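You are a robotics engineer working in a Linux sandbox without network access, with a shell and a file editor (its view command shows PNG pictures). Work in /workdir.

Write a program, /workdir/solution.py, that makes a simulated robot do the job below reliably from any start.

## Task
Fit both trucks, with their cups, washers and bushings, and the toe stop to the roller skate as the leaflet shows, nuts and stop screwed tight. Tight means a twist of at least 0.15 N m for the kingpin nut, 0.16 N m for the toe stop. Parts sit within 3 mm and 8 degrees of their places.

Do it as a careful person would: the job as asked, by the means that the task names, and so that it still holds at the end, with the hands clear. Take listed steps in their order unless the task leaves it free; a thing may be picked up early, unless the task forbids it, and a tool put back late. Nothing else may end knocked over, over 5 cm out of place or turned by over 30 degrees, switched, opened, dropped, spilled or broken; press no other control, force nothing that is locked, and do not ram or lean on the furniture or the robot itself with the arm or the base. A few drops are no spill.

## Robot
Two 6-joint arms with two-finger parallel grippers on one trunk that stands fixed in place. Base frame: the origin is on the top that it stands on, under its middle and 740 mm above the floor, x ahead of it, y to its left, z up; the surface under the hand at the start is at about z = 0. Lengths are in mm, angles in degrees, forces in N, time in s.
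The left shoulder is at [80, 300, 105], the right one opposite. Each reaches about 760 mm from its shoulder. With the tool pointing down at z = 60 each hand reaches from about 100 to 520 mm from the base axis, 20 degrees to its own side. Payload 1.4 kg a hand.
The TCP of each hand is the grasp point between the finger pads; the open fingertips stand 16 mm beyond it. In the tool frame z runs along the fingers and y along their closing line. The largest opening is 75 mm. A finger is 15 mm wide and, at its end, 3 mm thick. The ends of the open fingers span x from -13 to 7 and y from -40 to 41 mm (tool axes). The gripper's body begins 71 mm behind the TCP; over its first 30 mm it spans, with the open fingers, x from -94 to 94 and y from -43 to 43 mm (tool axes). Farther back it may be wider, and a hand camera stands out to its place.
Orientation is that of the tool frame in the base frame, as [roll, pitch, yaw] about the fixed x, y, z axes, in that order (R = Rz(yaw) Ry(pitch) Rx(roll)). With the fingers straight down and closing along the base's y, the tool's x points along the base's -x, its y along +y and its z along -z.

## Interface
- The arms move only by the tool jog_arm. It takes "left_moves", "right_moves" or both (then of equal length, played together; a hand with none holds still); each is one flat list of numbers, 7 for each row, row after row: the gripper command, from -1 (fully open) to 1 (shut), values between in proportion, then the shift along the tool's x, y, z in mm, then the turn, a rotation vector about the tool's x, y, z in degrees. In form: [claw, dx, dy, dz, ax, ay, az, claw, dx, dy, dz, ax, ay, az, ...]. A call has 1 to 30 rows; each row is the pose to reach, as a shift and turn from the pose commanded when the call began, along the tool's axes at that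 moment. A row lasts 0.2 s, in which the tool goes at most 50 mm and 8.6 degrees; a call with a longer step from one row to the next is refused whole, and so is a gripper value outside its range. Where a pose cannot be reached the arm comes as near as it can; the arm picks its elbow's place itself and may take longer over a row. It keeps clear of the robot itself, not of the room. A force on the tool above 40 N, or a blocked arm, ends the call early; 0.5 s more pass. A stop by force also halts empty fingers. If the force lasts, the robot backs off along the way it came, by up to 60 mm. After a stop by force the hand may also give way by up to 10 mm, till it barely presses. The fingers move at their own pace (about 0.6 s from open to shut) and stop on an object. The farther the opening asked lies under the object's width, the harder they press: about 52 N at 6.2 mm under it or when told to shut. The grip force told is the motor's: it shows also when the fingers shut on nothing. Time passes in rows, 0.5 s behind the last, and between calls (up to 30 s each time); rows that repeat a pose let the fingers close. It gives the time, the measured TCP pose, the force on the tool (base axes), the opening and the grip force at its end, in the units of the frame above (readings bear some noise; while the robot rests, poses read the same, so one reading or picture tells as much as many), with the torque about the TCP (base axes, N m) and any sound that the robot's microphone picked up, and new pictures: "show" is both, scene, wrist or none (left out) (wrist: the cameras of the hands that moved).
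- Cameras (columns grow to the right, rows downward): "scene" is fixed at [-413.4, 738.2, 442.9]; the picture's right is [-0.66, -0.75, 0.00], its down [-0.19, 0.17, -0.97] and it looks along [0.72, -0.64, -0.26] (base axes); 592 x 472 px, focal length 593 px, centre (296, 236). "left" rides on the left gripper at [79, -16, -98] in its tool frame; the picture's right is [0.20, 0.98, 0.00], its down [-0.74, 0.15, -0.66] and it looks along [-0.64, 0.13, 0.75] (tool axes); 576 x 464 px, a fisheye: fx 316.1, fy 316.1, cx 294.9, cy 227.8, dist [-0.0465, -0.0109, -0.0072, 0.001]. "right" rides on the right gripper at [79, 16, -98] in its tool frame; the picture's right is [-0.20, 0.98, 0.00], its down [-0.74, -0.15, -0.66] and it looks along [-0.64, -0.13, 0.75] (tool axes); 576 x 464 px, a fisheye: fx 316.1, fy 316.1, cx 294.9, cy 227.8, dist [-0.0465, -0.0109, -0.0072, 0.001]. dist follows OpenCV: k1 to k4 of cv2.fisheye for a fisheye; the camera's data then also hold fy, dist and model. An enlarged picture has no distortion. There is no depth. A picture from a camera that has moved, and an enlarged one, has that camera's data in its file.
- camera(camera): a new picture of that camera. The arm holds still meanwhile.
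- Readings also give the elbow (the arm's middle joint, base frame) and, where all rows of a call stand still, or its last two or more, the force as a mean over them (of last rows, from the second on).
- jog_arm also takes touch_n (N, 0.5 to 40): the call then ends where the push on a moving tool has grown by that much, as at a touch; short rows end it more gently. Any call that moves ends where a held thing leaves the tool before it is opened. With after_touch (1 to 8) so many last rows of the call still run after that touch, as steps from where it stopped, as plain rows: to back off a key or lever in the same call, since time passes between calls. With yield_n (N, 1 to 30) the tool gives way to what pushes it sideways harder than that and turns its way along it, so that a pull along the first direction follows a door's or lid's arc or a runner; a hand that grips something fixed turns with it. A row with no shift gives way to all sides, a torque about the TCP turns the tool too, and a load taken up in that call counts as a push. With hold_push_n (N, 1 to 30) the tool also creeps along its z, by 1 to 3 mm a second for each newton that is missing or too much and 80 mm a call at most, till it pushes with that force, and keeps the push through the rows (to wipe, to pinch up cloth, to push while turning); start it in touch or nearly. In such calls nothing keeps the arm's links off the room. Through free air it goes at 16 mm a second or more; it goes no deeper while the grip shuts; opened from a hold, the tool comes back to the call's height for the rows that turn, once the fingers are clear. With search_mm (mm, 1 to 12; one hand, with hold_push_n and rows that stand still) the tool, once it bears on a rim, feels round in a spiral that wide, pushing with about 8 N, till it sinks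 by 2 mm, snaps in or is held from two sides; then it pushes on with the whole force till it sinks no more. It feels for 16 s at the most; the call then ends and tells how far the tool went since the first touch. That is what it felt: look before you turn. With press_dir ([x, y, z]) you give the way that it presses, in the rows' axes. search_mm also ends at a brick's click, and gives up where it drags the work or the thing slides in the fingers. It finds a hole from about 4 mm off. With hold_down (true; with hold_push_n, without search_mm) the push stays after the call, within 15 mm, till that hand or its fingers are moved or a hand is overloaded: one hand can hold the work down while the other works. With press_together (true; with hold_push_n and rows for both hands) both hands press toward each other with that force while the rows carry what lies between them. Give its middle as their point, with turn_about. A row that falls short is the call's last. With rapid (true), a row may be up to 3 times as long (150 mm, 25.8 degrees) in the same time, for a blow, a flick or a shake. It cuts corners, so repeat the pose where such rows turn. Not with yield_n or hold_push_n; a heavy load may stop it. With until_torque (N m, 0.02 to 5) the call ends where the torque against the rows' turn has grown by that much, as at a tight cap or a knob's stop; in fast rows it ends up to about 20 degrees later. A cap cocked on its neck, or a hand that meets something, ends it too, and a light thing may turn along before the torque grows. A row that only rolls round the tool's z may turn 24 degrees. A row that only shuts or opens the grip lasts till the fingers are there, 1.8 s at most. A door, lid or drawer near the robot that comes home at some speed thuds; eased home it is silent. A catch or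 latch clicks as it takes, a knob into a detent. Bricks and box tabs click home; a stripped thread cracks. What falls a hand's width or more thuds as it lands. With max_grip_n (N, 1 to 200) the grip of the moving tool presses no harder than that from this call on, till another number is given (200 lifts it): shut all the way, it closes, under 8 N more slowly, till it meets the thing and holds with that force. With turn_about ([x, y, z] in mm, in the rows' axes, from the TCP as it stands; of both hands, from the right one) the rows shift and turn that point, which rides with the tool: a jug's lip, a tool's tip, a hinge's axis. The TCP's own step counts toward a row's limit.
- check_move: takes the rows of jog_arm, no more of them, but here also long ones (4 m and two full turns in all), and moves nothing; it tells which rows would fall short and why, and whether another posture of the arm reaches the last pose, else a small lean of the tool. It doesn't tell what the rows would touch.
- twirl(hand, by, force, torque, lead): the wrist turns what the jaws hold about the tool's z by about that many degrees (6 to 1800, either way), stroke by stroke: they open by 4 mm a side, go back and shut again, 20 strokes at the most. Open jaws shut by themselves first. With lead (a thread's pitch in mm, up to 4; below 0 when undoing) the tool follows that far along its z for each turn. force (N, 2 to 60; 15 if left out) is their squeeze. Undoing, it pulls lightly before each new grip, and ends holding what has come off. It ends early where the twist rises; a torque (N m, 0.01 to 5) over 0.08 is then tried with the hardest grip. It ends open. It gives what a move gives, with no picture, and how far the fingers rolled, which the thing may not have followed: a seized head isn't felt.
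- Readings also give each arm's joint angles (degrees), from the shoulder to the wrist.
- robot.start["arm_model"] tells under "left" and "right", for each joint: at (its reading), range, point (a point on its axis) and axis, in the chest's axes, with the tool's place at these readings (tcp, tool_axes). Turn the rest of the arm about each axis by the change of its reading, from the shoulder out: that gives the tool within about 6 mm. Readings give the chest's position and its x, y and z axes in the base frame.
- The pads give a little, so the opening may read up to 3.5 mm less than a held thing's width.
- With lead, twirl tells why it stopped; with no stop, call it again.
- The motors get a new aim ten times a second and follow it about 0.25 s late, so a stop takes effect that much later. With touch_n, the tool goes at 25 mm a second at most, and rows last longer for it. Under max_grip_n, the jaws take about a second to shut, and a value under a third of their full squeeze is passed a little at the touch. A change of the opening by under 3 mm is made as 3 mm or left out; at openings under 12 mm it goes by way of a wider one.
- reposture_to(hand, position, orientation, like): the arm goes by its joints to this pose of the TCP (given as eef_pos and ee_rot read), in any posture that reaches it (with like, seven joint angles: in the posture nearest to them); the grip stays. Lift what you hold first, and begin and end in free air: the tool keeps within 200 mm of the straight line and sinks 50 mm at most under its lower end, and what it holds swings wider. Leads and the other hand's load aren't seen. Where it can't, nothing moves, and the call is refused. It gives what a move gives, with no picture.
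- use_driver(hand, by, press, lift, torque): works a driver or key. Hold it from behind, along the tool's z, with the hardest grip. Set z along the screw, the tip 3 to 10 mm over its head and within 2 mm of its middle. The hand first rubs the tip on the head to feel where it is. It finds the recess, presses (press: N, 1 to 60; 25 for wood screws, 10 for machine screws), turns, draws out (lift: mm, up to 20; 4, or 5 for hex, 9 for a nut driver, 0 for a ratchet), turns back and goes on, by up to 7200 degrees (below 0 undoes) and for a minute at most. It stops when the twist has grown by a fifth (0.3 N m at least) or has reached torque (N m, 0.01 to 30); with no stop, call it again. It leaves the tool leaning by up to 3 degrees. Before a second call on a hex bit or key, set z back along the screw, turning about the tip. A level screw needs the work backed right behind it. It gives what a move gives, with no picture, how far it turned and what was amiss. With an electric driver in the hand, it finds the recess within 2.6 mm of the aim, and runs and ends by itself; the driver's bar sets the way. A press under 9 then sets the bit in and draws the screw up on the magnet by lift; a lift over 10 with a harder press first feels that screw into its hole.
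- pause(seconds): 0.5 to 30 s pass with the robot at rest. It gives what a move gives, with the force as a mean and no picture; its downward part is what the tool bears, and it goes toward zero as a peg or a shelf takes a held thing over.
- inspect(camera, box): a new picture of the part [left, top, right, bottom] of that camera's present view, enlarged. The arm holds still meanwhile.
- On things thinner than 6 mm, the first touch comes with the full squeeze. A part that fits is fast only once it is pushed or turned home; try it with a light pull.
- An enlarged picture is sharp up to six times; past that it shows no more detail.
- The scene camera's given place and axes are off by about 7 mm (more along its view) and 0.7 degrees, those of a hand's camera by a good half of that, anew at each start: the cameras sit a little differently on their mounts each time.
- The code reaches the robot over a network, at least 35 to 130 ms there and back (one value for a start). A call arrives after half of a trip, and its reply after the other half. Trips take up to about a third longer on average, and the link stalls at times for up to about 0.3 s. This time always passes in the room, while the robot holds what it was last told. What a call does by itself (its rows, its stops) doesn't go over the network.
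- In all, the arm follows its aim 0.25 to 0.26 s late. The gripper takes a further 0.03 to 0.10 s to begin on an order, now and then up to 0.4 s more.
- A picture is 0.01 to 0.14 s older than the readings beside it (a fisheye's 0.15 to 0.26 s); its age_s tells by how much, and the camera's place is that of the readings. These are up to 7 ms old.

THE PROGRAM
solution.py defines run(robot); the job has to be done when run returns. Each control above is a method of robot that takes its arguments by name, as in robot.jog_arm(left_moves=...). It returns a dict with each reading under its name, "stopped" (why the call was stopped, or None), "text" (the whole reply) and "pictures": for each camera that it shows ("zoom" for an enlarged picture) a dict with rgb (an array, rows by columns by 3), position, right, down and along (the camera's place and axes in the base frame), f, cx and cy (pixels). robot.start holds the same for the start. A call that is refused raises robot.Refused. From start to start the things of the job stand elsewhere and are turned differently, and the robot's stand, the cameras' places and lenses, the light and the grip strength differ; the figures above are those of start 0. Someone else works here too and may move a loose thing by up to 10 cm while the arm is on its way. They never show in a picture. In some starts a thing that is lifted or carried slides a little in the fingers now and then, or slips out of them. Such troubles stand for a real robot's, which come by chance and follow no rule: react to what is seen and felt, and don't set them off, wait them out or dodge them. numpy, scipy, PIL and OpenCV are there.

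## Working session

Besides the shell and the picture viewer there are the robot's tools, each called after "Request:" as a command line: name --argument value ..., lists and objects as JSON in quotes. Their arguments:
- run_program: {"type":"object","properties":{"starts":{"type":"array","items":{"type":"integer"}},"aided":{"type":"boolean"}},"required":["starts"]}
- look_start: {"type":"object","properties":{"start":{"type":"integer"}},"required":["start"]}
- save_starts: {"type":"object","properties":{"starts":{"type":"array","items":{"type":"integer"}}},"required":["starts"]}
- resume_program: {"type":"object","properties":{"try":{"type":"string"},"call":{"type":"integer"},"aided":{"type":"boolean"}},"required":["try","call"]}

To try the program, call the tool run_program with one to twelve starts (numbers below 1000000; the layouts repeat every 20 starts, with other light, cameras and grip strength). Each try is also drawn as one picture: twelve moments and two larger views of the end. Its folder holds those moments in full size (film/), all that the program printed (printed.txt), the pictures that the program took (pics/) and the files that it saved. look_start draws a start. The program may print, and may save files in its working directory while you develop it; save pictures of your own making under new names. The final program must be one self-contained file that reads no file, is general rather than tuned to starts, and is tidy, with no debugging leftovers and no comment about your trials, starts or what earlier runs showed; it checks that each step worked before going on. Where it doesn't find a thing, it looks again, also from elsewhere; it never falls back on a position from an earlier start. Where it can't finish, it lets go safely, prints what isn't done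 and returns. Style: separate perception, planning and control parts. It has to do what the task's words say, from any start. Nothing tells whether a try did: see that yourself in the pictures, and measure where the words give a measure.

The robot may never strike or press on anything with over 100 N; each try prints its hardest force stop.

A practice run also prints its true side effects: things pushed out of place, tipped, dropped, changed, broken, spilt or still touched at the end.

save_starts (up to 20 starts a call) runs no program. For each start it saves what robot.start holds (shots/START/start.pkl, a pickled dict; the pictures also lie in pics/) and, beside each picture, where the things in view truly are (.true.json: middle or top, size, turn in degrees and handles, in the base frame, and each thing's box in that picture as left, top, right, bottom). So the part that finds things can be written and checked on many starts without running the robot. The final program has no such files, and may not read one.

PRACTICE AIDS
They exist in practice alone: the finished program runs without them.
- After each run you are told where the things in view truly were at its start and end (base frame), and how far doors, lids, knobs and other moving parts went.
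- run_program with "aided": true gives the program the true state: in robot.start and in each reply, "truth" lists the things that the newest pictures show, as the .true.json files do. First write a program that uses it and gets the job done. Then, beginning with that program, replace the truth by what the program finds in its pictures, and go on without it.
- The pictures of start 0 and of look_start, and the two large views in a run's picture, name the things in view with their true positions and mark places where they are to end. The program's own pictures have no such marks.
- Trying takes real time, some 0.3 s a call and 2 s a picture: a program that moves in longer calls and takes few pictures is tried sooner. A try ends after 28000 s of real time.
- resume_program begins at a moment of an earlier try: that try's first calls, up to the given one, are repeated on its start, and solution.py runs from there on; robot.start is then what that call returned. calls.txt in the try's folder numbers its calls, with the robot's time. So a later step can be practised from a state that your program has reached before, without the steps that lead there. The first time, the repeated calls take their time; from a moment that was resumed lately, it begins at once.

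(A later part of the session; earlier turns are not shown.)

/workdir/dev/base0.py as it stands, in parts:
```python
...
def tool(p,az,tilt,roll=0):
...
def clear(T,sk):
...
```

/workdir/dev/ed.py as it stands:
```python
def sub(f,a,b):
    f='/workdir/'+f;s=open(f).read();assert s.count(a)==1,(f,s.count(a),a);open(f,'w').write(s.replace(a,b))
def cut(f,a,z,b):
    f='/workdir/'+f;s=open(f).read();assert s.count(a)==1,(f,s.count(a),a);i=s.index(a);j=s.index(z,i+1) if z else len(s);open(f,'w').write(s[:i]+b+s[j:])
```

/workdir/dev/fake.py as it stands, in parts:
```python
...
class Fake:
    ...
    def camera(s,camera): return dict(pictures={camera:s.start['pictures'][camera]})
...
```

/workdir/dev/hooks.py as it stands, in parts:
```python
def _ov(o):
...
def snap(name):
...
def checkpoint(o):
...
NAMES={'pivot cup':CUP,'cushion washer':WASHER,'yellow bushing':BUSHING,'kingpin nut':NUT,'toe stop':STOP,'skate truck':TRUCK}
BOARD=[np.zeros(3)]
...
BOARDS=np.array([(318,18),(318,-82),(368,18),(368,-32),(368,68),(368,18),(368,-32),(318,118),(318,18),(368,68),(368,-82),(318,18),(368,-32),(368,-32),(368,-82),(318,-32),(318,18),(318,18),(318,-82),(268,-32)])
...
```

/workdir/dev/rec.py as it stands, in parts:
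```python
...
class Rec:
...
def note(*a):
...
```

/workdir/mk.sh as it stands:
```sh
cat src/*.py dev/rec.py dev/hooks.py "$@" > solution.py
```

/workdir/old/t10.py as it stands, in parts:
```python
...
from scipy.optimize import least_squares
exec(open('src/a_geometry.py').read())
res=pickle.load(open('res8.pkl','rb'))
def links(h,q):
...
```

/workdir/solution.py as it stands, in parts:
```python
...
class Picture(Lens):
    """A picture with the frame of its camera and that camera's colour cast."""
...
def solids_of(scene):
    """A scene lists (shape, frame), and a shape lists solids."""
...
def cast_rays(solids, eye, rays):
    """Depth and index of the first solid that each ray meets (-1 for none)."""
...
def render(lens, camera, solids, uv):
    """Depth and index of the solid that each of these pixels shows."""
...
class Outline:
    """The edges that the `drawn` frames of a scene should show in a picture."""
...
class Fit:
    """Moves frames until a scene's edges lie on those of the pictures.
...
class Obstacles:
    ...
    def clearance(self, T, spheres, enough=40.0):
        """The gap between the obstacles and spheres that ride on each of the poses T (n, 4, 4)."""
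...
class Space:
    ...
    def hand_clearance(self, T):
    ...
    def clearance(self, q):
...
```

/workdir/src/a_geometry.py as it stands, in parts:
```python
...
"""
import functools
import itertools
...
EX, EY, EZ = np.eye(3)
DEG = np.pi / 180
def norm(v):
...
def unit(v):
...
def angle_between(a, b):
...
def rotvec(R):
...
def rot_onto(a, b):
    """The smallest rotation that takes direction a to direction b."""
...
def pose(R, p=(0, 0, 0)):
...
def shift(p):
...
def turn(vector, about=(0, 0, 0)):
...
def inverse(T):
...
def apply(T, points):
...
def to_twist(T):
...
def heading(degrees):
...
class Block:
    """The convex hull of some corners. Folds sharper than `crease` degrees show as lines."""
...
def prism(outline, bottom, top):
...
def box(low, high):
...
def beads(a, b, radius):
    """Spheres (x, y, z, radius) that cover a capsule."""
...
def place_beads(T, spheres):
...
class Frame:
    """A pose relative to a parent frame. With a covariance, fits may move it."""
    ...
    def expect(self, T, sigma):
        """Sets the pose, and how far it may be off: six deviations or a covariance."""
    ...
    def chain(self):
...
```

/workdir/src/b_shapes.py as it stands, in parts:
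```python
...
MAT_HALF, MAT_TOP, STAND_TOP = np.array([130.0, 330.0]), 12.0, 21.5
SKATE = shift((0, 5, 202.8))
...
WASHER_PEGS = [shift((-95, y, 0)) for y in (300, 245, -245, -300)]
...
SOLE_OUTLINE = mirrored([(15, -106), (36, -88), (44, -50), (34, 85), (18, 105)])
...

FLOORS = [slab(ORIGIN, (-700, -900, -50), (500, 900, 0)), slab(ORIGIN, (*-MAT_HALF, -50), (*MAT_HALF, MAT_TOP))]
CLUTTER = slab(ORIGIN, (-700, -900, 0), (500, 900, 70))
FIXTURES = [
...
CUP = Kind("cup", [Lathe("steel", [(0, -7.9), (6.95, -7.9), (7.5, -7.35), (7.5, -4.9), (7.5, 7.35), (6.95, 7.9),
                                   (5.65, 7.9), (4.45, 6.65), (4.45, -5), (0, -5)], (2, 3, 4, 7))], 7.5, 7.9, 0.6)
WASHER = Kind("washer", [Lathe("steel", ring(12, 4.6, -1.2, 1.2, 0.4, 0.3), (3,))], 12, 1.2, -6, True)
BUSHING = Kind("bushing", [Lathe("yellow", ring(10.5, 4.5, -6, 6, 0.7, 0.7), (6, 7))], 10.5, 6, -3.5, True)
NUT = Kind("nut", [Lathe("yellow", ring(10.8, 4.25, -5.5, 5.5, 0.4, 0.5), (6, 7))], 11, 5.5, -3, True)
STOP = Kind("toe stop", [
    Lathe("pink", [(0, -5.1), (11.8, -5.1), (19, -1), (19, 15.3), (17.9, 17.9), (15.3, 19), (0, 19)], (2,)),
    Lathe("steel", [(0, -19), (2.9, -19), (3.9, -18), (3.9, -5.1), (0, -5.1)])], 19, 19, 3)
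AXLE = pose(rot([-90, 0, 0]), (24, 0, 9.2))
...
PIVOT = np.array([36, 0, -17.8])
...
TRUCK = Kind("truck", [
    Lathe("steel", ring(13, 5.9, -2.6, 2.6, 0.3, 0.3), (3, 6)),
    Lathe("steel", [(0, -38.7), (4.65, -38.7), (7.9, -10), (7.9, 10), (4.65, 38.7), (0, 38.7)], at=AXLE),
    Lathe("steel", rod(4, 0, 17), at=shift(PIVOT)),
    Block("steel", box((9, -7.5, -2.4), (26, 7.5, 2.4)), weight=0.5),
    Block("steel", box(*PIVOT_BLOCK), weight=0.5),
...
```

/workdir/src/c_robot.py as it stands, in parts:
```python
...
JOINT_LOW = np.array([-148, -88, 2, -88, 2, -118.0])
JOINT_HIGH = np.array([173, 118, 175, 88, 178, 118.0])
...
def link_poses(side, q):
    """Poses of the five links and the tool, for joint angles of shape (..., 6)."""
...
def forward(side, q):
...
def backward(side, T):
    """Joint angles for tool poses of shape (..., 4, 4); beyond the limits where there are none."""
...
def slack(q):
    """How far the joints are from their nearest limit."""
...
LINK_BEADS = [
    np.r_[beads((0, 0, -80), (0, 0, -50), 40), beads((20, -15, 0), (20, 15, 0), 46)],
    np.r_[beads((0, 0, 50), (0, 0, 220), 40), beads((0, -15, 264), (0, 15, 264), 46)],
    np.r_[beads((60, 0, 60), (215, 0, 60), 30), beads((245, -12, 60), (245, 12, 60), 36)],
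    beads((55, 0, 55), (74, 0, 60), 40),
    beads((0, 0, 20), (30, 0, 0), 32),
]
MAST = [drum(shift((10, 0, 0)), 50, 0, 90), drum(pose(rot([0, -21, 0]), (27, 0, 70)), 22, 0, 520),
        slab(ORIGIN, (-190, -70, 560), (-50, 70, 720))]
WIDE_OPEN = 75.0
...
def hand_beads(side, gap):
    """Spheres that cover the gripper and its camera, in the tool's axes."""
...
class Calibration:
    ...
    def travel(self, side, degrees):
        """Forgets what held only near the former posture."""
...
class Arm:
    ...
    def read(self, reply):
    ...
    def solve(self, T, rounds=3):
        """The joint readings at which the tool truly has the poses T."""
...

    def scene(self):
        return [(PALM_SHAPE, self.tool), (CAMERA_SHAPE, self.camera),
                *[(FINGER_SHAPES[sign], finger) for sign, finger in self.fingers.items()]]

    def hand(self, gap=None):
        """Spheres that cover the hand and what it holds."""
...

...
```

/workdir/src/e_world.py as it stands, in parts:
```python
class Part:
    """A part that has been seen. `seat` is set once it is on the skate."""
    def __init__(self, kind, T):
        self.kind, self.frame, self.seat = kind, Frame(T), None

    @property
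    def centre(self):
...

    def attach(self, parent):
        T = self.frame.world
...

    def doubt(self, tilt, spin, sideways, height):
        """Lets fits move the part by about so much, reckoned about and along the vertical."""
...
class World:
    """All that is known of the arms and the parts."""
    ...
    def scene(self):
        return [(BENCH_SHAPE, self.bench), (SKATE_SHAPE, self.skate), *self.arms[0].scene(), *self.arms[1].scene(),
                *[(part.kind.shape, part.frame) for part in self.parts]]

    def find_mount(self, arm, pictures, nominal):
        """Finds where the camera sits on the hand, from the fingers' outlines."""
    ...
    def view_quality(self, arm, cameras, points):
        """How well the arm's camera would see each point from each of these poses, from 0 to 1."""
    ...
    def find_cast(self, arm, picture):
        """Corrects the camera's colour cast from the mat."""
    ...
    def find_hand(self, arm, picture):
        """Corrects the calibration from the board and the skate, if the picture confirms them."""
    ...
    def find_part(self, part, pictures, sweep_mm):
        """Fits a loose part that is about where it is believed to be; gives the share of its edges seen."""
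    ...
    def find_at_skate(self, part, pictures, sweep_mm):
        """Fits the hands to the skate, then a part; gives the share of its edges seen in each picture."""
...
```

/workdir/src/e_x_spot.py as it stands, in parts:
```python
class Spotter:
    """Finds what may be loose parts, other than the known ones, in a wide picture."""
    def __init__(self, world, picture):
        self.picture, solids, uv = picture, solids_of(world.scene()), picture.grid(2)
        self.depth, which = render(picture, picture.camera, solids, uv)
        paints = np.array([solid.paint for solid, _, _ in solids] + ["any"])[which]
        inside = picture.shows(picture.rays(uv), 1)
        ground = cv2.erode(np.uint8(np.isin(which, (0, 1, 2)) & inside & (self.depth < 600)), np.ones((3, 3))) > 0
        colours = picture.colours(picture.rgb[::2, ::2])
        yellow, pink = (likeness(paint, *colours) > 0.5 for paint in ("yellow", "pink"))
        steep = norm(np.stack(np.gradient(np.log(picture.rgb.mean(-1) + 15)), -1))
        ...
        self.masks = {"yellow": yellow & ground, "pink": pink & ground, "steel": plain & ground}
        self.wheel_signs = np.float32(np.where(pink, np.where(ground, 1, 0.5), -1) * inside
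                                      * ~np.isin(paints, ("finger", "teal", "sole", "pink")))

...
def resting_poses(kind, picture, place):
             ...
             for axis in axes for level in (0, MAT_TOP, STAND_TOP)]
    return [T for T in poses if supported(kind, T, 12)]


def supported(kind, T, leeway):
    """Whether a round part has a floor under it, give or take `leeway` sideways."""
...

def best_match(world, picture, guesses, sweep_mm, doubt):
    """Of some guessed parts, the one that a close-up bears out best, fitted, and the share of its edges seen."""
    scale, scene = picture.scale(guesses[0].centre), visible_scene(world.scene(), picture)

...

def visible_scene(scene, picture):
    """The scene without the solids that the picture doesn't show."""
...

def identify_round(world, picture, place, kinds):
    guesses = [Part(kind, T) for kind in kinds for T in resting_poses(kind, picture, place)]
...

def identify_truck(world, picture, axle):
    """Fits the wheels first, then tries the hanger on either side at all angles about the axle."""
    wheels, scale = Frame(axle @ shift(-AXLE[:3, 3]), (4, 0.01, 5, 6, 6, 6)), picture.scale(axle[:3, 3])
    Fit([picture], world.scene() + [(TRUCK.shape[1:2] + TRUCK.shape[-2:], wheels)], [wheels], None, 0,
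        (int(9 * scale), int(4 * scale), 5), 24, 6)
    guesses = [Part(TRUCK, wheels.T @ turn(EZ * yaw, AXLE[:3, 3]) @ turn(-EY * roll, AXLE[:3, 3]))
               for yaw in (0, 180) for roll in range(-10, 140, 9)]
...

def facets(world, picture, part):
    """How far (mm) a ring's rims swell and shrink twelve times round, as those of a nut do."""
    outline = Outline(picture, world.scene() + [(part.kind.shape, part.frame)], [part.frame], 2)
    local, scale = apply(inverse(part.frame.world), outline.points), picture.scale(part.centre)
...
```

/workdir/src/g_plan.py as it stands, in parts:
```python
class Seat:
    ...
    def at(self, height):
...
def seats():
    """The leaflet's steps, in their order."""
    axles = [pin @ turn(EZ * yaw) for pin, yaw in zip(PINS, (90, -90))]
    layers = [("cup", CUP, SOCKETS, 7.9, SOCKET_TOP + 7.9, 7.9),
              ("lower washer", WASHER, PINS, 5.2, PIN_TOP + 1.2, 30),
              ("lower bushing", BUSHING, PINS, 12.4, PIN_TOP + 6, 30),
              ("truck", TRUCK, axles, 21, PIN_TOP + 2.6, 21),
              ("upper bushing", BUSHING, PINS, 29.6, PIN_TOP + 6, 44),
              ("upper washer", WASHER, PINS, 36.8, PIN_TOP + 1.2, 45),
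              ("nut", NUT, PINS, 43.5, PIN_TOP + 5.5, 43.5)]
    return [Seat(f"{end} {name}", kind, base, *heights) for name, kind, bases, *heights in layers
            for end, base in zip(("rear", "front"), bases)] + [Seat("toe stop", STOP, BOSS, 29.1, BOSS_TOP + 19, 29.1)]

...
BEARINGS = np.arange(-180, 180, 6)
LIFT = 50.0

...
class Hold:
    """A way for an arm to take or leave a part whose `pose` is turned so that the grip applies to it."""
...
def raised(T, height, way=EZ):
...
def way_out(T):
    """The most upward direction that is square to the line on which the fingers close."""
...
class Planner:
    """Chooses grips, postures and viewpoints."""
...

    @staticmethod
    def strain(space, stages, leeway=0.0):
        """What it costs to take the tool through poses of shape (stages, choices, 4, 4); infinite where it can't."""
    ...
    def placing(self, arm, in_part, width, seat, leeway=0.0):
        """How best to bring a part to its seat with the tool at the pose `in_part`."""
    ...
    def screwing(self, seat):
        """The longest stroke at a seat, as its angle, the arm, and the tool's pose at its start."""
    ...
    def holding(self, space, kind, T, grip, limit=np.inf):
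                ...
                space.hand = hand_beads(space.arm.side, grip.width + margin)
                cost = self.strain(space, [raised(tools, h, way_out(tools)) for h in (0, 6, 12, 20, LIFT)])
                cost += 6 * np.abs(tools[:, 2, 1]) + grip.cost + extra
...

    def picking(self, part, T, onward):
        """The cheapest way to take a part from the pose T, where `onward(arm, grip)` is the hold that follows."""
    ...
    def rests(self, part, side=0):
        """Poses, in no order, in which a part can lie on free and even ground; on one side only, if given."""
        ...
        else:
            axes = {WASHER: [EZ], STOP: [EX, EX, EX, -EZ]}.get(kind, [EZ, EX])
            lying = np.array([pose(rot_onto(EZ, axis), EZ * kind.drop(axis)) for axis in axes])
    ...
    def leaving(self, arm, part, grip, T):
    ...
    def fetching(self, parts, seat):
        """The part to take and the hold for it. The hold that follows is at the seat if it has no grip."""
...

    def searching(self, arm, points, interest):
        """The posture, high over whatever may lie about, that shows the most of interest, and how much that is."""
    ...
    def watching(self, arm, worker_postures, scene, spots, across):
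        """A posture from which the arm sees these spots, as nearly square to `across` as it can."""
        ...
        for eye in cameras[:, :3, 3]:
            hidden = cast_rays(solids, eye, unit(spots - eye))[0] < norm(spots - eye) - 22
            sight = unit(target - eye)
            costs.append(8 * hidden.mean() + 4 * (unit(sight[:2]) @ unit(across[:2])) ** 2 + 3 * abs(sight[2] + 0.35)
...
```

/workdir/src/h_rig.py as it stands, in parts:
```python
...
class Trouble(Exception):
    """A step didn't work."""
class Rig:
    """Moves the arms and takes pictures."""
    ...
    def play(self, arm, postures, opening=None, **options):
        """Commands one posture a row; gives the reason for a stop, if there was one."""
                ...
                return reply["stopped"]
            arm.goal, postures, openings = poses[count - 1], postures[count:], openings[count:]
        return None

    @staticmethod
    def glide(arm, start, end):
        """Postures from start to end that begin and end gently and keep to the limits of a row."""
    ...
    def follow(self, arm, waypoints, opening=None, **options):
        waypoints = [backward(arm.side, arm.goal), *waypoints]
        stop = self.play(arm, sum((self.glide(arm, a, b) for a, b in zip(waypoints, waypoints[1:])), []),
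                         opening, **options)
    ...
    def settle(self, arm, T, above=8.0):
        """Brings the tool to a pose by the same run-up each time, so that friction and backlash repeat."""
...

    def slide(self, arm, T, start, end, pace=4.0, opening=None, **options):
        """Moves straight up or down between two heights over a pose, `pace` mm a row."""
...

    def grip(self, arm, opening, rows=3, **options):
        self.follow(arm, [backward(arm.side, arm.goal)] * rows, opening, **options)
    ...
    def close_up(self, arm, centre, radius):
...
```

```bash
cd /workdir && python3 - <<'EOF'
exec(open('/workdir/dev/ed.py').read())
sub('src/g_plan.py','LIFT = 50.0','''LIFT = 85.0
OVERVIEW = np.array([0, -30, 110, 84, 85, 0.0])
PARKINGS = np.array([(swing, lean, 95 - lean / 2, 75, 90, 0.0) for swing in (-10, -30, -55) for lean in (0, -30)])''')
sub('src/g_plan.py','(0, 6, 12, 20, LIFT)','(0, 6, 12, 20, 35, 55, LIFT)')
sub('src/g_plan.py','axes = {WASHER: [EZ], STOP: [EX, EX, EX, -EZ]}.get(kind, [EZ, EX])','axes = {WASHER: [EZ], STOP: [EX, unit(EX - EZ / 4), unit(EX - EZ / 4), -EZ]}.get(kind, [EZ, EX, unit(EX - EZ / 4)])')
sub('src/g_plan.py','    def searching(self','''    def parking(self, arm, worker_postures):
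        gaps = self.space(arm, other=worker_postures, wary=True).clearance(PARKINGS)
        return PARKINGS[np.minimum(gaps, 25).argmax()]

    def searching(self''')
sub('src/g_plan.py','''            hidden = cast_rays(solids, eye, unit(spots - eye))[0] < norm(spots - eye) - 22
''','''            depth, which = cast_rays(solids, eye, unit(spots - eye))
            hidden = depth < norm(spots - eye) - [22 * (solids[i][0].paint != "finger") for i in which]
''')
sub('src/e_world.py','''        self.kind, self.frame, self.seat = kind, Frame(T), None
''','''        self.kind, self.frame, self.seat = kind, Frame(T), None
        self.facets = []
''')
sub('src/e_world.py','''    def scene(self):
''','''    def loose(self, *kinds):
        return [part for part in self.parts if part.kind in kinds and not part.seat and not part.frame.parent]

    def missing(self, *kinds):
        return sum(KIT[kind] for kind in kinds) - sum(part.kind in kinds for part in self.parts)

    def sort_rings(self):
        """Tells nuts from bushings by their facets, and by how many of each there are."""
        rings = sorted(self.loose(NUT, BUSHING), key=lambda part: -max(part.facets))
        nuts, bushings = (self.missing(kind) + len(self.loose(kind)) for kind in (NUT, BUSHING))
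        for i, part in enumerate(rings):
            part.kind = NUT if max(part.facets) > 0.055 or i < min(nuts, len(rings) - bushings) else BUSHING

    def scene(self, without=None):
''')
sub('src/e_world.py','for part in self.parts]]','for part in self.parts if part is not without]]')
s=open('src/b_shapes.py').read();open('src/b_shapes.py','w').write(s+'KIT = {CUP: 2, WASHER: 4, BUSHING: 4, TRUCK: 2, NUT: 2, STOP: 1}\n')
f='src/e_x_spot.py'
sub(f,'''        colours = picture.colours(picture.rgb[::2, ::2])
''','''        owners = np.array([frame for _, frame, _ in solids] + [None])[which]
        ground &= cv2.dilate(np.uint8(np.isin(paints, ("yellow", "pink", "steel"))), np.ones((7, 7))) == 0
        colours = picture.colours(picture.rgb[::2, ::2])
''')
sub(f,'''        self.wheel_signs =''','''        self.gone = []
        for part in world.loose(BUSHING, NUT, STOP, TRUCK):
            painted = (owners == part.frame) & (paints != "steel") & inside & (self.depth < 450)
            if painted.sum() > 60 and (yellow | pink)[painted].mean() < (0.6 if part.kind is TRUCK else 0.2):
                self.gone.append(part)
        self.wheel_signs =''')
sub(f,'''        self.depth, which = render(picture, picture.camera, solids, uv)
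''','''        solids += solids_of([(SURROUNDINGS, world.bench), *[link for arm in world.arms for link in arm.links()]])
        self.depth, which = render(picture, picture.camera, solids, uv)
''')
sub('src/c_robot.py','''    def hand(self''','''    def links(self):
        """The arm without its hand, roughly, as a scene."""
        return [(shape, Frame(self.calibration.base @ T)) for shape, T in zip(LINK_SHAPES, link_poses(self.side, self.q))]

    def hand(self''')
sub('src/c_robot.py','MAST = [','''LINK_SHAPES = [[Block("finger", box((group[:, :3] - group[:, 3:]).min(0), (group[:, :3] + group[:, 3:]).max(0)))]
               for group in LINK_BEADS]
MAST = [''')
sub('src/b_shapes.py','\nFLOORS =','''SURROUNDINGS = [
    Block("teal", prism(SOLE_OUTLINE, -85, -20) + box((-38, -25, -185), (38, 100, -160)), at=SKATE),
    Block("any", box((360, -900, 0), (500, 900, 900))),
    Block("any", box((-500, -900, 0), (500, -570, 900))),
    Block("any", box((-500, 570, 0), (500, 900, 70))),
]

FLOORS =''')
s=open(f).read()
s=s.replace('def best_match(world,','def best_match(scene,').replace('visible_scene(world.scene(), picture)','visible_scene(scene, picture)').replace('def identify_round(world,','def identify_round(scene,').replace('def identify_truck(world,','def identify_truck(scene,').replace('best_match(world,','best_match(scene,').replace('world.scene() + [(TRUCK','scene + [(TRUCK').replace('def facets(world,','def facets(scene,').replace('Outline(picture, world.scene() + [(part.kind.shape, part.frame)], [part.frame], 2)','Outline(picture, scene, [part.frame], 2)')
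open(f,'w').write(s)
f='src/h_rig.py'
sub(f,'''            arm.goal, postures, openings = poses[count - 1], postures[count:], openings[count:]
''','''            arm.goal, postures, openings = poses[count - 1], postures[count:], openings[count:]
            if "out of reach" in reply["text"] and np.abs(backward(arm.side, arm.goal) - arm.q).max() > 2.5:
                self.restart(arm, reply)
                return "out of reach"
''')
sub(f,'''    @staticmethod
    def glide''','''    def restart(self, arm, reply):
        """Makes the commanded pose the measured one."""
        arm.goal = forward(arm.side, arm.q)
        with contextlib.suppress(self.robot.Refused):
            arm.read(self.robot.reposture_to(hand=arm.name, position=reply[arm.name + "_eef_pos"],
                                             orientation=reply[arm.name + "_ee_rot"]))

    @staticmethod
    def glide''')
sub('src/a_geometry.py','import functools','import contextlib\nimport functools')
sub(f,'''        waypoints = [backward(arm.side, arm.goal), *waypoints]
''','''        if slack(np.array(waypoints)).min() < -3:
            raise Trouble(f"the {arm.name} arm doesn't reach that far")
        waypoints = [backward(arm.side, arm.goal), *np.clip(waypoints, JOINT_LOW + 0.2, JOINT_HIGH - 0.2)]
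''')
cut(f,'    def slide(','    def grip(','''    def trim(self, arm, T, tolerance=0.8):
        """Commands beyond a pose by as much as the tool stays short of it."""
        for _ in range(2):
            if norm((arm.tool.T - T)[:3, 3]) > tolerance:
                arm.lag = np.clip(backward(arm.side, arm.goal) - arm.q, -3, 3)
                self.follow(arm, [arm.solve(T) + arm.lag])

    def slide(self, arm, T, start, end, pace=4.0, way=EZ):
        """Moves straight between two heights over a pose, `pace` mm a row."""
        heights = np.linspace(start, end, int(abs(end - start) / pace) + 2)[1:]
        self.follow(arm, arm.solve(raised(T, heights[:, None], way)) + arm.lag)

    def make_way(self, arm, postures):
        """Parks the other arm clear of these postures."""
        other = self.world.other(arm)
        parked = self.planner.parking(other, np.vstack([postures, arm.q]))
        if norm(other.q - parked) > 6:
            self.travel(other, parked)

''')
EOF
cat > src/i_scout.py <<'EOF'


GROUND = np.stack(np.meshgrid(np.arange(-400, 361, 20), np.arange(-560, 561, 20), 15.0), -1).reshape(-1, 3)
PAINTS = {"pink": (STOP,), "yellow": (BUSHING,), "steel": (CUP, WASHER)}


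class Scout:
    """Looks for the board and the parts. `interest` tells where on the GROUND it still pays to look."""

    def __init__(self, world, planner, rig):
        self.world, self.planner, self.rig = world, planner, rig
        self.interest = np.exp(-norm(np.maximum(np.abs(GROUND[:, :2]) - MAT_HALF - 20, 0)) / 50)
        self.dismissed = []

    def find_board(self, start):
        world, rig = self.world, self.rig
        nominal = {arm: arm.camera.T for arm in world.arms}
        for arm in world.arms:
            world.find_mount(arm, [Picture(start["pictures"][arm.name], arm.camera)], nominal[arm])
        for swing in (0, 12, -12):
            for arm in world.arms:
                rig.follow(arm, [OVERVIEW + (swing, 0, 0, 0, 0, 0)] * 2)
            pictures = {arm: rig.picture(arm) for arm in world.arms}
            if world.find_board(pictures) > 300:
                break
        else:
            raise Trouble("the board isn't to be seen")
        for arm, picture in pictures.items():
            world.find_cast(arm, picture)
            world.find_mount(arm, [rig.close_up(arm, arm.tool.T[:3, 3], 50), picture], nominal[arm])
            world.find_hand(arm, picture)
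            world.find_cast(arm, picture)
        for arm, picture in pictures.items():
            self.notice(arm, picture)

    def look(self, arm):
        picture = self.rig.picture(arm)
        self.world.find_hand(arm, picture)
        self.notice(arm, picture)

    def search(self, found, views):
        """Looks round from up to so many places until found()."""
        for _ in range(views):
            if found():
                break
            options = [(*self.planner.searching(arm, GROUND, self.interest), arm) for arm in self.world.arms]
            q, gain, arm = max(options, key=lambda option: option[1])
            if gain > 0:
                with contextlib.suppress(Trouble):
                    self.rig.travel(arm, q, WIDE_OPEN)
                    self.look(arm)
        return found()

    def suspect(self, place, spread_mm):
        self.interest = np.maximum(self.interest, np.exp(-norm((GROUND - place)[:, :2]) / spread_mm))

    def lose(self, part):
        self.suspect(part.centre, 120)
        self.world.parts.remove(part)
        self.dismissed = []

    def notice(self, arm, picture):
        """Strikes off the parts that a picture shows to be gone, and looks closely at what is new in it."""
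        world, spotter = self.world, Spotter(self.world, picture)
        if spotter.gone:
            for part in spotter.gone:
                self.lose(part)
            spotter = Spotter(world, picture)
        self.interest *= 1 - 0.9 * world.view_quality(arm, [arm.camera.world], GROUND)[0]
        if world.missing(WASHER) > 0:
            self.check_pegs(arm)
        for paint, kinds in PAINTS.items():
            if paint == "steel" and world.missing(*kinds) > 0:
                spotter = Spotter(world, picture)
            for place, area in spotter.spots(paint):
                if any(part.covers(place) for part in world.parts):
                    continue
                axle, share = spotter.axle(place) if paint == "pink" else (None, 0)
                if share > 0.62:
                    view = self.rig.close_up(arm, axle[:3, 3], 100)
                    self.adopt(view, place, *identify_truck(world.scene(), view, axle))
                elif area < (2200 if paint == "pink" else 1100) and self.worth_a_look(place, kinds):
                    view = self.rig.close_up(arm, place, 45)
                    self.adopt(view, place, *identify_round(world.scene(), view, place, kinds))

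    def worth_a_look(self, place, kinds):
        looks = sum(norm(place - other) < 20 for other in self.dismissed)
        return looks < 1 and self.world.missing(*kinds) > 0 if CUP in kinds else looks < 4

    def check_pegs(self, arm):
        places = np.array(WASHER_PEGS)[:, :3, 3] + EZ * 23.2
        for place, quality in zip(places, self.world.view_quality(arm, [arm.camera.world], places)[0]):
            if quality > 0.3 and not any(part.covers(place) for part in self.world.parts):
                if self.worth_a_look(place, PAINTS["steel"]):
                    view = self.rig.close_up(arm, place, 35)
                    self.adopt(view, place, *best_match(self.world.scene(), view, [Part(WASHER, shift(place))], 8, (2, 2, 4, 1)))

    def adopt(self, view, place, part, support):
        if support < 0.42:
            self.dismissed.append(place)
            if part.kind not in PAINTS["steel"]:
                self.suspect(place, 30)
            return
        for other in self.world.loose(*KIT):
            if norm(other.centre - part.centre) < 12 or (other.kind is part.kind and other.covers(part.centre)):
                self.world.parts.remove(other)
        self.world.parts.append(part)
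        self.classify(part, view)

    def classify(self, part, view):
        if part.kind in (NUT, BUSHING):
            part.facets.append(facets(self.world.scene(), view, part))
            self.world.sort_rings()

    def confirm(self, arm, part, afresh):
        """Fits a loose part from close by; raises Trouble if it isn't what and where it was thought to be."""
        world, kind, before = self.world, part.kind, part.frame.T
        if part not in world.parts:
            raise Trouble(f"a {kind.name} was moved")
        view = self.rig.close_up(arm, part.centre, 90 if kind is TRUCK else kind.radius + 24)
        part.doubt(*((3, 3, 4, 2) if kind is TRUCK else (1.5, 1.5, 4, 1)))
        support = world.find_part(part, [view], 8)
        if afresh and kind is not WASHER and part.centre[2] < 60:
            scene = world.scene(part)
            other, rival = (identify_truck(scene, view, part.frame.T @ shift(AXLE[:3, 3])) if kind is TRUCK else
                            identify_round(scene, view, part.centre, [kind]))
            if rival > max(support + 0.04, 0.42):
                part.frame.T, support = nearest_twin(kind, other.frame.T, before), rival
        if support < 0.25:
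            self.lose(part)
            raise Trouble(f"a {kind.name} was moved")
        self.classify(part, view)
        change = to_twist(inverse(before) @ part.frame.T)
        if part.kind is not kind or norm(change[:3]) > 8 or norm(change[3:]) > 8:
            raise Trouble(f"a {kind.name} lies otherwise than it seemed")
EOF
python3 - <<'EOF'
exec(open('/workdir/dev/ed.py').read())
sub('src/e_world.py','''    def attach(self''','''    def covers(self, place):
        spheres = self.kind.beads
        return (norm(place_beads(self.frame.world, spheres) - place) < spheres[:, 3] + 3).any()

    def attach(self''')
f='src/e_x_spot.py'
sub(f,'def supported(','''def nearest_twin(kind, T, wanted):
    """Of the poses in which a part looks as it does at T, the nearest to a wanted one."""
    if kind is TRUCK:
        return T
    axis = T[:3, 2] * (np.sign(T[:3, 2] @ wanted[:3, 2] + 1e-9) if kind.two_sided else 1)
    return pose(rot_onto(wanted[:3, 2], axis) @ wanted[:3, :3], T[:3, 3])


def supported(''')
sub(f,'''    guesses = [Part(TRUCK, wheels.T @ turn''','''    level = wheels.T @ turn(EY * np.arctan2(wheels.T[2, 0], wheels.T[2, 2]) / DEG, AXLE[:3, 3])
    guesses = [Part(TRUCK, level @ turn''')
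sub(f,'    return [T for T in poses if supported(kind, T, 12)]','    return [T for T in poses if supported(kind, T, 12)] or poses')
EOF
cat > src/j_job.py <<'EOF'


SQUEEZE = {CUP: 25, WASHER: 25, BUSHING: 20, TRUCK: 200, NUT: 200, STOP: 25}
PITCH, TIGHT = 1.25, 0.2


class Fitter:
    """Takes parts, brings them to the skate and screws them on."""

    def __init__(self, robot):
        self.world = World(robot.start)
        self.planner = Planner(self.world)
        self.rig = Rig(robot, self.world, self.planner)
        self.scout = Scout(self.world, self.planner, self.rig)
        self.hold = Hold()

    def approach(self, hold, opening=None):
        """Brings the hand to LIFT over a hold, and has a look."""
        arm, T = hold.arm, hold.pose @ hold.grip.pose
        postures = arm.solve(np.array([raised(T, LIFT, way_out(T)), T]))
        self.rig.make_way(arm, postures)
        self.rig.travel(arm, postures[0], opening)
        arm.lag = np.zeros(6)
        self.scout.look(arm)

    def pick(self, part, hold):
        arm, rig, grip = hold.arm, self.rig, hold.grip
        part.frame.T, self.hold = hold.pose, hold
        self.approach(hold, hold.opening)
        for high, low, pace in ((LIFT, 20, 14), (20, 0, 4)):
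            self.scout.confirm(arm, part, high == LIFT)
            part.frame.T = nearest_twin(part.kind, part.frame.T, hold.pose)
            T = part.frame.T @ grip.pose
            if not self.planner.still_free(hold, part, T):
                raise Trouble(f"something is in the way of a {part.kind.name}")
            rig.slide(arm, T, high, low, pace, way_out(T))
            rig.trim(arm, raised(T, low, way_out(T)), 1.0)
        rig.grip(arm, 0, max_grip_n=SQUEEZE[part.kind])
        part.attach(arm.tool)
        arm.held, part.frame.T[1, 3] = part, inverse(grip.pose)[1, 3]
        self.check_grip(arm)
        rig.slide(arm, T, 0, 20, 7, way_out(T))
        rig.slide(arm, T, 20, LIFT, 16, way_out(T))
        self.check_grip(arm)

    def check_grip(self, arm):
        if not -5 < arm.gap - self.hold.grip.width < 2.5:
            raise Trouble(f"the {arm.name} hand doesn't hold a {arm.held.kind.name} as it should")

    def let_go(self, arm, opening):
        part, arm.held = arm.held, None
        part.attach(None)
        self.rig.grip(arm, opening)
        return part

    def put_down(self, hold):
        arm, part, T = hold.arm, hold.arm.held, hold.pose @ hold.grip.pose
        self.approach(hold)
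        self.check_grip(arm)
        lowest = [(place_beads(P, part.kind.beads)[:, 2] - part.kind.beads[:, 3]).min() for P in (hold.pose, T @ part.frame.T)]
        T = raised(T, max(lowest[0] - lowest[1], 0))
        self.rig.slide(arm, T, LIFT, 12, 14, way_out(T))
        self.rig.trim(arm, raised(T, 12, way_out(T)), 1.5)
        self.rig.slide(arm, T, 12, -0.5, 3, way_out(T))
        self.let_go(arm, hold.opening).frame.T = hold.pose
        self.rig.slide(arm, T, 0, LIFT, 10, way_out(T))
        self.scout.look(arm)
        self.scout.confirm(arm, part, True)

    def fetch(self, seat):
        """Takes up a part in a grip that suits its seat, if need be after laying it down otherwise."""
        kind, world = seat.kind, self.world
        for _ in range(4):
            self.scout.search(lambda: world.missing(kind) <= 0, 6)
            if not self.scout.search(lambda: world.loose(kind), 14):
                raise Trouble(f"no {kind.name} is to be found")
            parts = sorted(world.loose(kind), key=lambda part: norm(part.centre - seat.pose[:3, 3]))
            if norm(parts[0].centre - seat.pose[:3, 3]) < 50:
                parts = parts[:1]
            elif kind is TRUCK:
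                parts = [max(parts, key=lambda part: part.centre[1] * seat.pose[1, 3])]
            part, hold = self.planner.fetching(parts, seat)
            if not hold:
                self.scout.lose(part)
                raise Trouble(f"no {kind.name} can be reached")
            self.pick(part, hold)
            if hold.then.grip is None:
                return hold.arm
            self.put_down(hold.then)
        raise Trouble(f"a {kind.name} can't be turned the right way")

    def measure(self, arms, part, seat, sweep_mm):
        """Fits a part in the hand or on the skate; gives the best share of its edges that a camera confirms."""
        middle = (part.centre + (*seat.pose[:2, 3], SKATE[2, 3] + 12)) / 2
        views = {arm: self.rig.close_up(arm, middle, 70 if part.kind is TRUCK else 48) for arm in arms}
        if part.frame.parent:
            R = block_diag(*[part.frame.T[:3, :3]] * 2)
            part.frame.expect(part.frame.T, R.T @ np.diag(np.square([3, 6, 3, 2, 1, 2])) @ R)
        else:
            part.doubt(3, 2, 1, 2.5)
        before, support = part.frame.T, max(self.world.find_at_skate(part, views, sweep_mm))
        if support < 0.2:
            part.frame.T = before
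        return support

    def watch(self, arm, seat, T):
        """Brings the other hand's camera to where it sees this one work at a seat; gives the arms that see it."""
        other = self.world.other(arm)
        postures = arm.solve(raised(T, np.array([[seat.release], [seat.entry + 15]])))
        spots = seat.at(seat.entry + 6)[:3, 3] + [7 * heading(a) + EZ * z for a in range(0, 360, 60) for z in (-18, -2)]
        scene = [entry for entry in self.world.scene() if other.tool not in entry[1].chain()]
        for _ in range(3):
            q = self.planner.watching(other, postures, scene, spots, spots.mean(0) - arm.camera.world[:3, 3])
            with contextlib.suppress(Trouble):
                if q is not None:
                    self.rig.travel(other, q, WIDE_OPEN)
                    return [arm, other]
        return [arm]

    @staticmethod
    def seated_tool(part, seat, near):
        """The tool's pose, as near to a given one as may be, at which the part that it holds is in its seat."""
        return nearest_twin(part.kind, seat.pose, near @ part.frame.T) @ inverse(part.frame.T)

    @staticmethod
    def offset(part, seat):
        """How far a part is beside its seat, and how far over it."""
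        return norm((part.centre - seat.pose[:3, 3])[:2]), part.centre[2] - seat.pose[2, 3]

    def enter(self, arms, seat, T):
        """Lines the held part up by sight and lowers it onto its pin or into its hole; gives the seated tool pose."""
        arm, part, rig = arms[0], arms[0].held, self.rig
        inside = max(seat.release, seat.entry - 7)
        for _ in range(3):
            for look in range(6):
                self.check_grip(arm)
                if self.measure(arms, part, seat, 0 if look else 6) < 0.2 and self.measure(arms, part, seat, 12) < 0.2:
                    raise Trouble(f"the {seat.name} isn't to be seen in the hand")
                T = self.seated_tool(part, seat, T)
                if look and self.offset(part, seat)[0] < 0.55 + 0.05 * look and part.axis[2] > 0.998:
                    break
                if not self.planner.fits_at(arm, seat, T):
                    raise Trouble(f"the {seat.name} has slipped in the hand")
                rig.settle(arm, raised(T, seat.entry + 3))
            rig.slide(arm, T, seat.entry + 3, inside, 2)
            self.check_grip(arm)
            self.measure(arms, part, seat, 7)
            beside, over = self.offset(part, seat)
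            if beside < 3 and over < seat.entry - 2.5:
                return T, inside
            rig.slide(arm, T, inside, seat.entry + 10)
        raise Trouble(f"the {seat.name} doesn't go on")

    def place(self, arm, seat):
        part, rig, width = arm.held, self.rig, self.hold.grip.width
        plan = self.planner.placing(arm, inverse(part.frame.T), width, seat, 3) or self.hold.then
        T = plan.pose @ inverse(part.frame.T)
        rig.travel(arm, arm.solve(raised(T, seat.entry + 15)))
        arm.lag = np.zeros(6)
        rig.settle(arm, raised(T, seat.entry + 10))
        arms = self.watch(arm, seat, T)
        T, height = self.enter(arms, seat, T)
        if part.kind is TRUCK:
            rig.slide(arm, T, height, 16, 3)
            for _ in range(3):
                self.measure(arms, part, seat, 0)
                T, height = self.seated_tool(part, seat, T), 16
                if norm((apply(part.frame.world, PIVOT) - apply(seat.pose, PIVOT))[:2]) < 1:
                    break
                rig.trim(arm, raised(T, height), 0.3)
        if height > seat.release:
            rig.slide(arm, T, height, seat.release, 3)
        if seat.threaded:
            arms = [arm]
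            rig.make_way(arm, arm.q)
            angle = self.planner.swing(arm, seat, T, width + 7)[0][len(BEARINGS) // 2]
            rig.follow(arm, self.arc(arm, seat, raised(T, seat.release + 1), np.arange(0, max(angle, 0) + 1, 6)))
            T = turn(-EZ * max(angle, 0), seat.pose[:3, 3]) @ T
        self.let_go(arm, width + 7)
        part.frame.T = nearest_twin(part.kind, seat.at((seat.release + 3) * seat.threaded), part.frame.T)
        rig.slide(arm, T, seat.release, seat.entry + 15, 8)
        self.check_seat(arms, part, seat)

    def check_seat(self, arms, part, seat):
        """Marks a part that was let go as seated, if it is seen there."""
        if self.measure(arms, part, seat, 3) < 0.2 and self.measure(arms, part, seat, 14) < 0.2:
            self.scout.lose(part)
            raise Trouble(f"the {seat.name} isn't in its place")
        beside, over = self.offset(part, seat)
        if beside > 3 or over > (2.8 if part.kind in (CUP, TRUCK) else seat.entry - 2):
            raise Trouble(f"the {seat.name} doesn't sit right")
        part.seat = seat

    @staticmethod
    def arc(arm, seat, T, angles):
        """Postures that take the tool clockwise round a seat."""
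        return list(arm.solve(np.array([turn(-EZ * angle, seat.pose[:3, 3]) @ T for angle in angles])))

    def stroke(self, arm, seat, T, angle, feeling):
        """Opens, goes back to the pose T, grips and turns; gives how far it turned before the twist stopped it."""
        eased = 0.5 - 0.5 * np.cos(np.linspace(0.5, np.pi - 0.5, 8)) / np.cos(0.5)

        def turned():
            return -rotvec(arm.tool.T[:3, :3] @ T[:3, :3].T)[2]

        back, opening = self.arc(arm, seat, T, turned() * eased[::-1]), 2 * seat.kind.radius + 13
        if feeling:
            stop = self.rig.play(arm, back, opening, rapid=True) or self.rig.play(
                arm, self.arc(arm, seat, T, np.linspace(0, angle, 16)), 0, until_torque=TIGHT, max_grip_n=SQUEEZE[seat.kind])
        else:
            stop = self.rig.play(arm, back + self.arc(arm, seat, T, angle * eased), [opening] * 8 + [0] * 8,
                                 rapid=True, max_grip_n=SQUEEZE[seat.kind])
        if (stop and "torque" not in stop) or abs(arm.gap + 1 - 2 * seat.kind.radius) > 4:
            raise Trouble(f"the {seat.name} couldn't be turned: {stop or 'the fingers missed it'}")
        return turned() if stop else np.inf

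    def tighten(self, part):
        """Screws a part down in quick strokes, then in slow ones until two in a row meet the twist asked for."""
        seat, rig = part.seat, self.rig
        angle, arm, T = self.planner.screwing(seat)
        if angle < 30:
            raise Trouble(f"there is no room to turn the {seat.name}")
        height = self.offset(part, seat)[1]
        rig.make_way(arm, self.arc(arm, seat, raised(T, height), np.linspace(0, angle, 5)))
        rig.travel(arm, arm.solve(raised(T, height + 30)), 2 * seat.kind.radius + 13)
        arm.lag, stops, former = np.zeros(6), [], np.inf
        self.measure([arm], part, seat, 3)
        rig.slide(arm, T, height + 30, height, 8)
        while len(stops) < 2 or max(stops[-2:]) == np.inf:
            self.measure([arm], part, seat, 2)
            height = max(self.offset(part, seat)[1], -1)
            if height > former - 0.5 or len(stops) > 10:
                raise Trouble(f"the {seat.name} doesn't get tight")
            advance = PITCH * angle / 360
            count = min(int((height - 1) / advance), 8)
            former = height if count > 5 else np.inf
            for _ in range(count):
                height -= advance
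                self.stroke(arm, seat, raised(T, height), angle, False)
                if abs(arm.torque[2]) > 0.28:
                    break
            if count < 8:
                stops.append(self.stroke(arm, seat, raised(T, height), angle, True))
            part.frame.T = nearest_twin(part.kind, seat.at(height), part.frame.T)
        rig.grip(arm, 2 * seat.kind.radius + 13, 1)
        rig.slide(arm, arm.tool.T, 0, 35, 8)
        self.measure([arm], part, seat, 2)
        if self.offset(part, seat)[1] > 2.5:
            raise Trouble(f"the {seat.name} jams before it is down")

    def recover(self):
        """Puts down what is held, or gives it up for lost, and lifts the hands clear."""
        for arm in self.world.arms:
            part = arm.held
            if part and (arm.gap < self.hold.grip.width - 5 and arm.gap < 2 or arm.tool.T[2, 3] < 55):
                self.scout.lose(self.let_go(arm, self.hold.opening))
            elif not part and arm.opening == 0:
                self.rig.grip(arm, arm.gap + 10)
            with contextlib.suppress(Trouble):
                self.rig.rise(arm)
        for arm in self.world.arms:
            if arm.held:
                leaves = (self.planner.leaving(arm, arm.held, self.hold.grip, T) for T in self.planner.rests(arm.held)[:60])
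                self.put_down(min(filter(None, leaves), default=self.hold))

    def fit(self, seat):
        """Does one step of the leaflet, with fresh attempts after troubles."""
        for attempt in range(8):
            try:
                if attempt:
                    self.recover()
                if not any(part.seat is seat for part in self.world.parts):
                    self.place(self.fetch(seat), seat)
                if seat.threaded:
                    self.tighten(next(part for part in self.world.parts if part.seat is seat))
                return
            except Trouble as trouble:
                print(f"Fitting the {seat.name}: {trouble}.")
        raise Trouble(f"the {seat.name} couldn't be fitted")

    def withdraw(self):
        with contextlib.suppress(Trouble):
            self.recover()
        for arm in 2 * self.world.arms:
            with contextlib.suppress(Trouble):
                self.rig.make_way(arm, arm.q)


def run(robot):
    fitter, steps = Fitter(robot), seats()
    try:
        fitter.scout.find_board(robot.start)
        fitter.scout.search(lambda: all(fitter.world.missing(kind) <= 0 for kind in KIT), 14)
        while steps:
            fitter.fit(steps[0])
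            steps.pop(0)
    except Trouble as trouble:
        print(f"Stopping, as {trouble}.")
    fitter.withdraw()
    print("Not done: " + ", ".join(seat.name for seat in steps) + "." if steps else "All parts are fitted and tight.")
EOF
python3 - <<'EOF'
exec(open('/workdir/dev/ed.py').read())
sub('src/g_plan.py','    def picking(self','''    def still_free(self, hold, part, T):
        """Whether the hand can still go down to the pose T round a part that has been measured anew."""
        space = self.space(hold.arm, hold.opening, part, part.frame.T)
        return space.things.clearance(raised(T, np.arange(0, LIFT, 8)[:, None], way_out(T)), space.hand).min() > -2

    def fits_at(self, arm, seat, T):
        """Whether the hand has room to come down to a seat with the pose T."""
        space = self.space(arm, parts=False)
        space.hand = hand_beads(arm.side, arm.gap)
        return np.isfinite(self.strain(space, [raised(T[None], h) for h in (seat.release, seat.entry + 10)], 4)[0])

    def picking(self''')
sub('src/h_rig.py','    def make_way(','''    def rise(self, arm):
        """Lifts the hand until it is clear of the table and the skate, or as far as it goes."""
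        heights, T, arm.lag = np.arange(0, 101, 10), arm.tool.T, np.zeros(6)
        poses = raised(T, heights[:, None])
        reached = np.cumprod(slack(arm.solve(poses)) > 1) > 0
        gaps = np.where(reached, self.planner.space(arm, wary=True).hand_clearance(poses, 10.0), -np.inf)
        if gaps.argmax():
            self.slide(arm, T, 0, heights[gaps.argmax()], 8)

    def make_way(''')
sub('src/g_plan.py','SOCKET_TOP + 7.9, 7.9)','SOCKET_TOP + 7.9, 7.4)')
sub('src/g_plan.py','PIN_TOP + 2.6, 21)','PIN_TOP + 2.6, 20)')
sub('src/g_plan.py','PIN_TOP + 5.5, 43.5)','PIN_TOP + 5.5, 48.1)')
sub('src/g_plan.py','BOSS_TOP + 19, 29.1)','BOSS_TOP + 19, 31.1)')
sub('src/b_shapes.py','7.5, 7.9, 0.6)','7.5, 7.9, 1.0)')
EOF
cat > dev/trace.py <<'EOF'


def _wrap(cls,name,before=None,after=None):
    f=getattr(cls,name)
    def g(s,*a,**k):
        c=before(s,*a,**k) if before else None
        r=f(s,*a,**k)
        if after: after(r,c,s,*a,**k)
        return r
    setattr(cls,name,g)
def _v(x,n=1): return '('+','.join(('%.*f'%(n,v)) for v in np.ravel(x))+')'
def _p(part): return '%s%s t%.0f'%(part.kind.name[:3],_v(part.centre),angle_between(part.axis,EZ))
def _tr(part):
    c=apply(part.frame.world,(13.5,0,0) if part.kind is TRUCK else (0,0,0));C=[t for t in Rec.me.truth if t['name'] in NAMES]
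    C=[t for t in C if NAMES[t['name']] is part.kind] if c[2]>100 else C
    if not C: return ''
    t=min(C,key=lambda t:norm(t['centre']-BOARD[0]-c));return 'TRUE %s%s t%d'%(NAMES[t['name']].name[:3],_v(t['centre']-BOARD[0]-c,0),t['tilt'])
def _board(r,c,s,*a):
    o=inverse(s.world.calibration.base)[:2,3];BOARD[0]=np.r_[BOARDS[norm(BOARDS-o).argmin()],0.];note('BOARD',_v(o),*[_v(a.camera.T[:3,3]) for a in s.world.arms])
def true_board(): pass
_wrap(World,'find_board',after=lambda r,c,s,*a:BOARD.__setitem__(0,np.r_[BOARDS[norm(BOARDS+s.calibration.origin[:2,3]).argmin()],0.]))
_wrap(Scout,'find_board',after=_board)
_wrap(World,'find_hand',lambda s,a,p:a.tool.T,lambda r,c,s,a,p:(snap('hand'),note(' hand',a.name[0],r,_v(to_twist(inverse(c)@a.tool.T)))))
_wrap(Scout,'adopt',after=lambda r,c,s,v,pl,part,sup:(cv2.imwrite('ov_%04d_id.jpg'%Rec.me.n,_ov(Outline(v,s.world.scene(part)+[(part.kind.shape,part.frame)],[part.frame]))[::-1,::-1,::-1]),note(' found' if part in s.world.parts else ' reject','%.2f'%sup,_p(part),_v(part.facets,2),_tr(part))))
_wrap(Scout,'lose',lambda s,p:note('LOSE',_p(p)))
_wrap(World,'find_part',after=lambda r,c,s,p,*a:(snap('part'),note(' part %.2f'%r,_p(p),_tr(p))))
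_wrap(World,'find_at_skate',lambda s,p,*a:p.frame.T,lambda r,c,s,p,pics,sw:(snap('sk'),note(' seen',_v(r,2),_v([Fit.last.support(s.skate,v) for v in range(len(r))],1),_p(p),'d',_v((p.frame.T-c)[:3,3]),_tr(p))))
_wrap(Fitter,'pick',lambda s,p,h:note('PICK',_p(p),h.arm.name,'cost %.1f lean %d w%d o%d'%(h.cost,h.grip.lean,h.grip.width,h.opening),'DETOUR '+_v(h.then.pose[:3,3],0) if h.then.grip else ''),lambda r,c,s,p,h:note(' held %.1f'%h.arm.gap,_v(to_twist(p.frame.T@h.grip.pose)),_v(p.facets,2)))
_wrap(Fitter,'let_go',lambda s,a,o:note(' letgo',_p(a.held),'F',_v(a.force,0),a.gap))
_wrap(Fitter,'stroke',after=lambda r,c,s,a,seat,T,an,f:note(' stroke',int(f),an,'%.0f'%r,'F',_v(a.force,0),'M %.2f'%a.torque[2],a.gap))
_wrap(Fitter,'fit',lambda s,seat:(checkpoint(s),note('STEP',seat.name)))
_wrap(Fitter,'tighten',lambda s,p:(checkpoint(s),note('TIGHTEN')))
Trouble.__init__=lambda s,m:note('TROUBLE',m,[f.name for f in _tb.extract_stack()[-8:-1] if f.name!='g'][-4:])
_run=run
def run(robot):
    try: _run(Rec(robot));note('END')
    except Exception: note('CRASH',_tb.format_exc());raise
EOF
echo 'cat src/*.py dev/rec.py dev/hooks.py "$@" dev/trace.py > solution.py' > mk.sh; ls src; sh mk.sh; timeout 200 python3 dev/fake.py 0 2>&1 | tail; tail -5 /tmp/fake/notes.txt; export OMP_NUM_THREADS=1 OPENBLAS_NUM_THREADS=1;python3 t1.py 0 1 4 7 15 17 19 | tail -6
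```

```text
a_geometry.py
b_shapes.py
c_robot.py
d_fit.py
e_world.py
e_x_spot.py
f_space.py
g_plan.py
h_rig.py
i_scout.py
j_job.py
[155 41s 191]  reject 0.00 was(5.5,-293.4,13.2) t0 () TRUE was(-50,43,10) t0
[156 41s 193]  reject 0.00 cup(332.1,-412.1,7.5) t90 () TRUE tru(-200,127,14) t30
[158 43s 194]  hand r False (0.0,0.0,0.0,0.0,0.0,0.0)
[159 43s 196]  reject 0.00 tru(122.7,-67.5,4.7) t98 () TRUE cup(-129,-95,2) t0
[160 43s 199]  reject 0.00 tru(61.4,-183.7,15.6) t89 () TRUE bus(-39,-12,-11) t0
1 l2 l3 l0 r0 l0 r0 l14E>l4C r24E>r8E l0 r1 l1 r1 r2/l108 l3/r108 r1/r102 30s
4 l2 r2 l0 r0 l0 l0 l12C>l8E r5C r1 l0 l1 r1 l2/l108 l2/r108 r1/r108 11s
7 l2 r2 l0 l0 l0 l1 l8E r4C l7 r7 l1 l1 l2/l102 l13>l3/r114 l1/r114 27s
15 l2 r2 l0 l0 l0 r0 l5C r9E r1 l7 l1 r1 l2/l108 r2/r108 l420>l9>l4/r102 52s
17 l2 FAIL r0 r0 r0 r0 l5C r6C r0 r11 r1 l1 l3/l108 r4/r108 r14>r5/r108 45s
19 l2 r2 l0 r0 l0 l0 l14E>l4C r15E>r5C l0 l2 r1 l2 l2/l108 l2/r108 r1/r102 26s
```

```bash
cd /workdir && python3 - <<'EOF'
exec(open('/workdir/dev/ed.py').read())
cut('dev/trace.py','Trouble.__init__=','_run=run','''_NT=[0]
def _trouble(s,m):
    note('TROUBLE',m,*[f.name for f in _tb.extract_stack()[-8:-1] if f.name!='g'][-4:]);_NT[0]+=1
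    assert _NT[0]<14 and not _os.path.exists('/workdir/STOP'),'enough'
Trouble.__init__=_trouble
''')
sub('dev/trace.py',"_tb.format_exc());raise","_tb.format_exc()[-1200:])")
EOF
sh mk.sh
```

```text
(no output)
```

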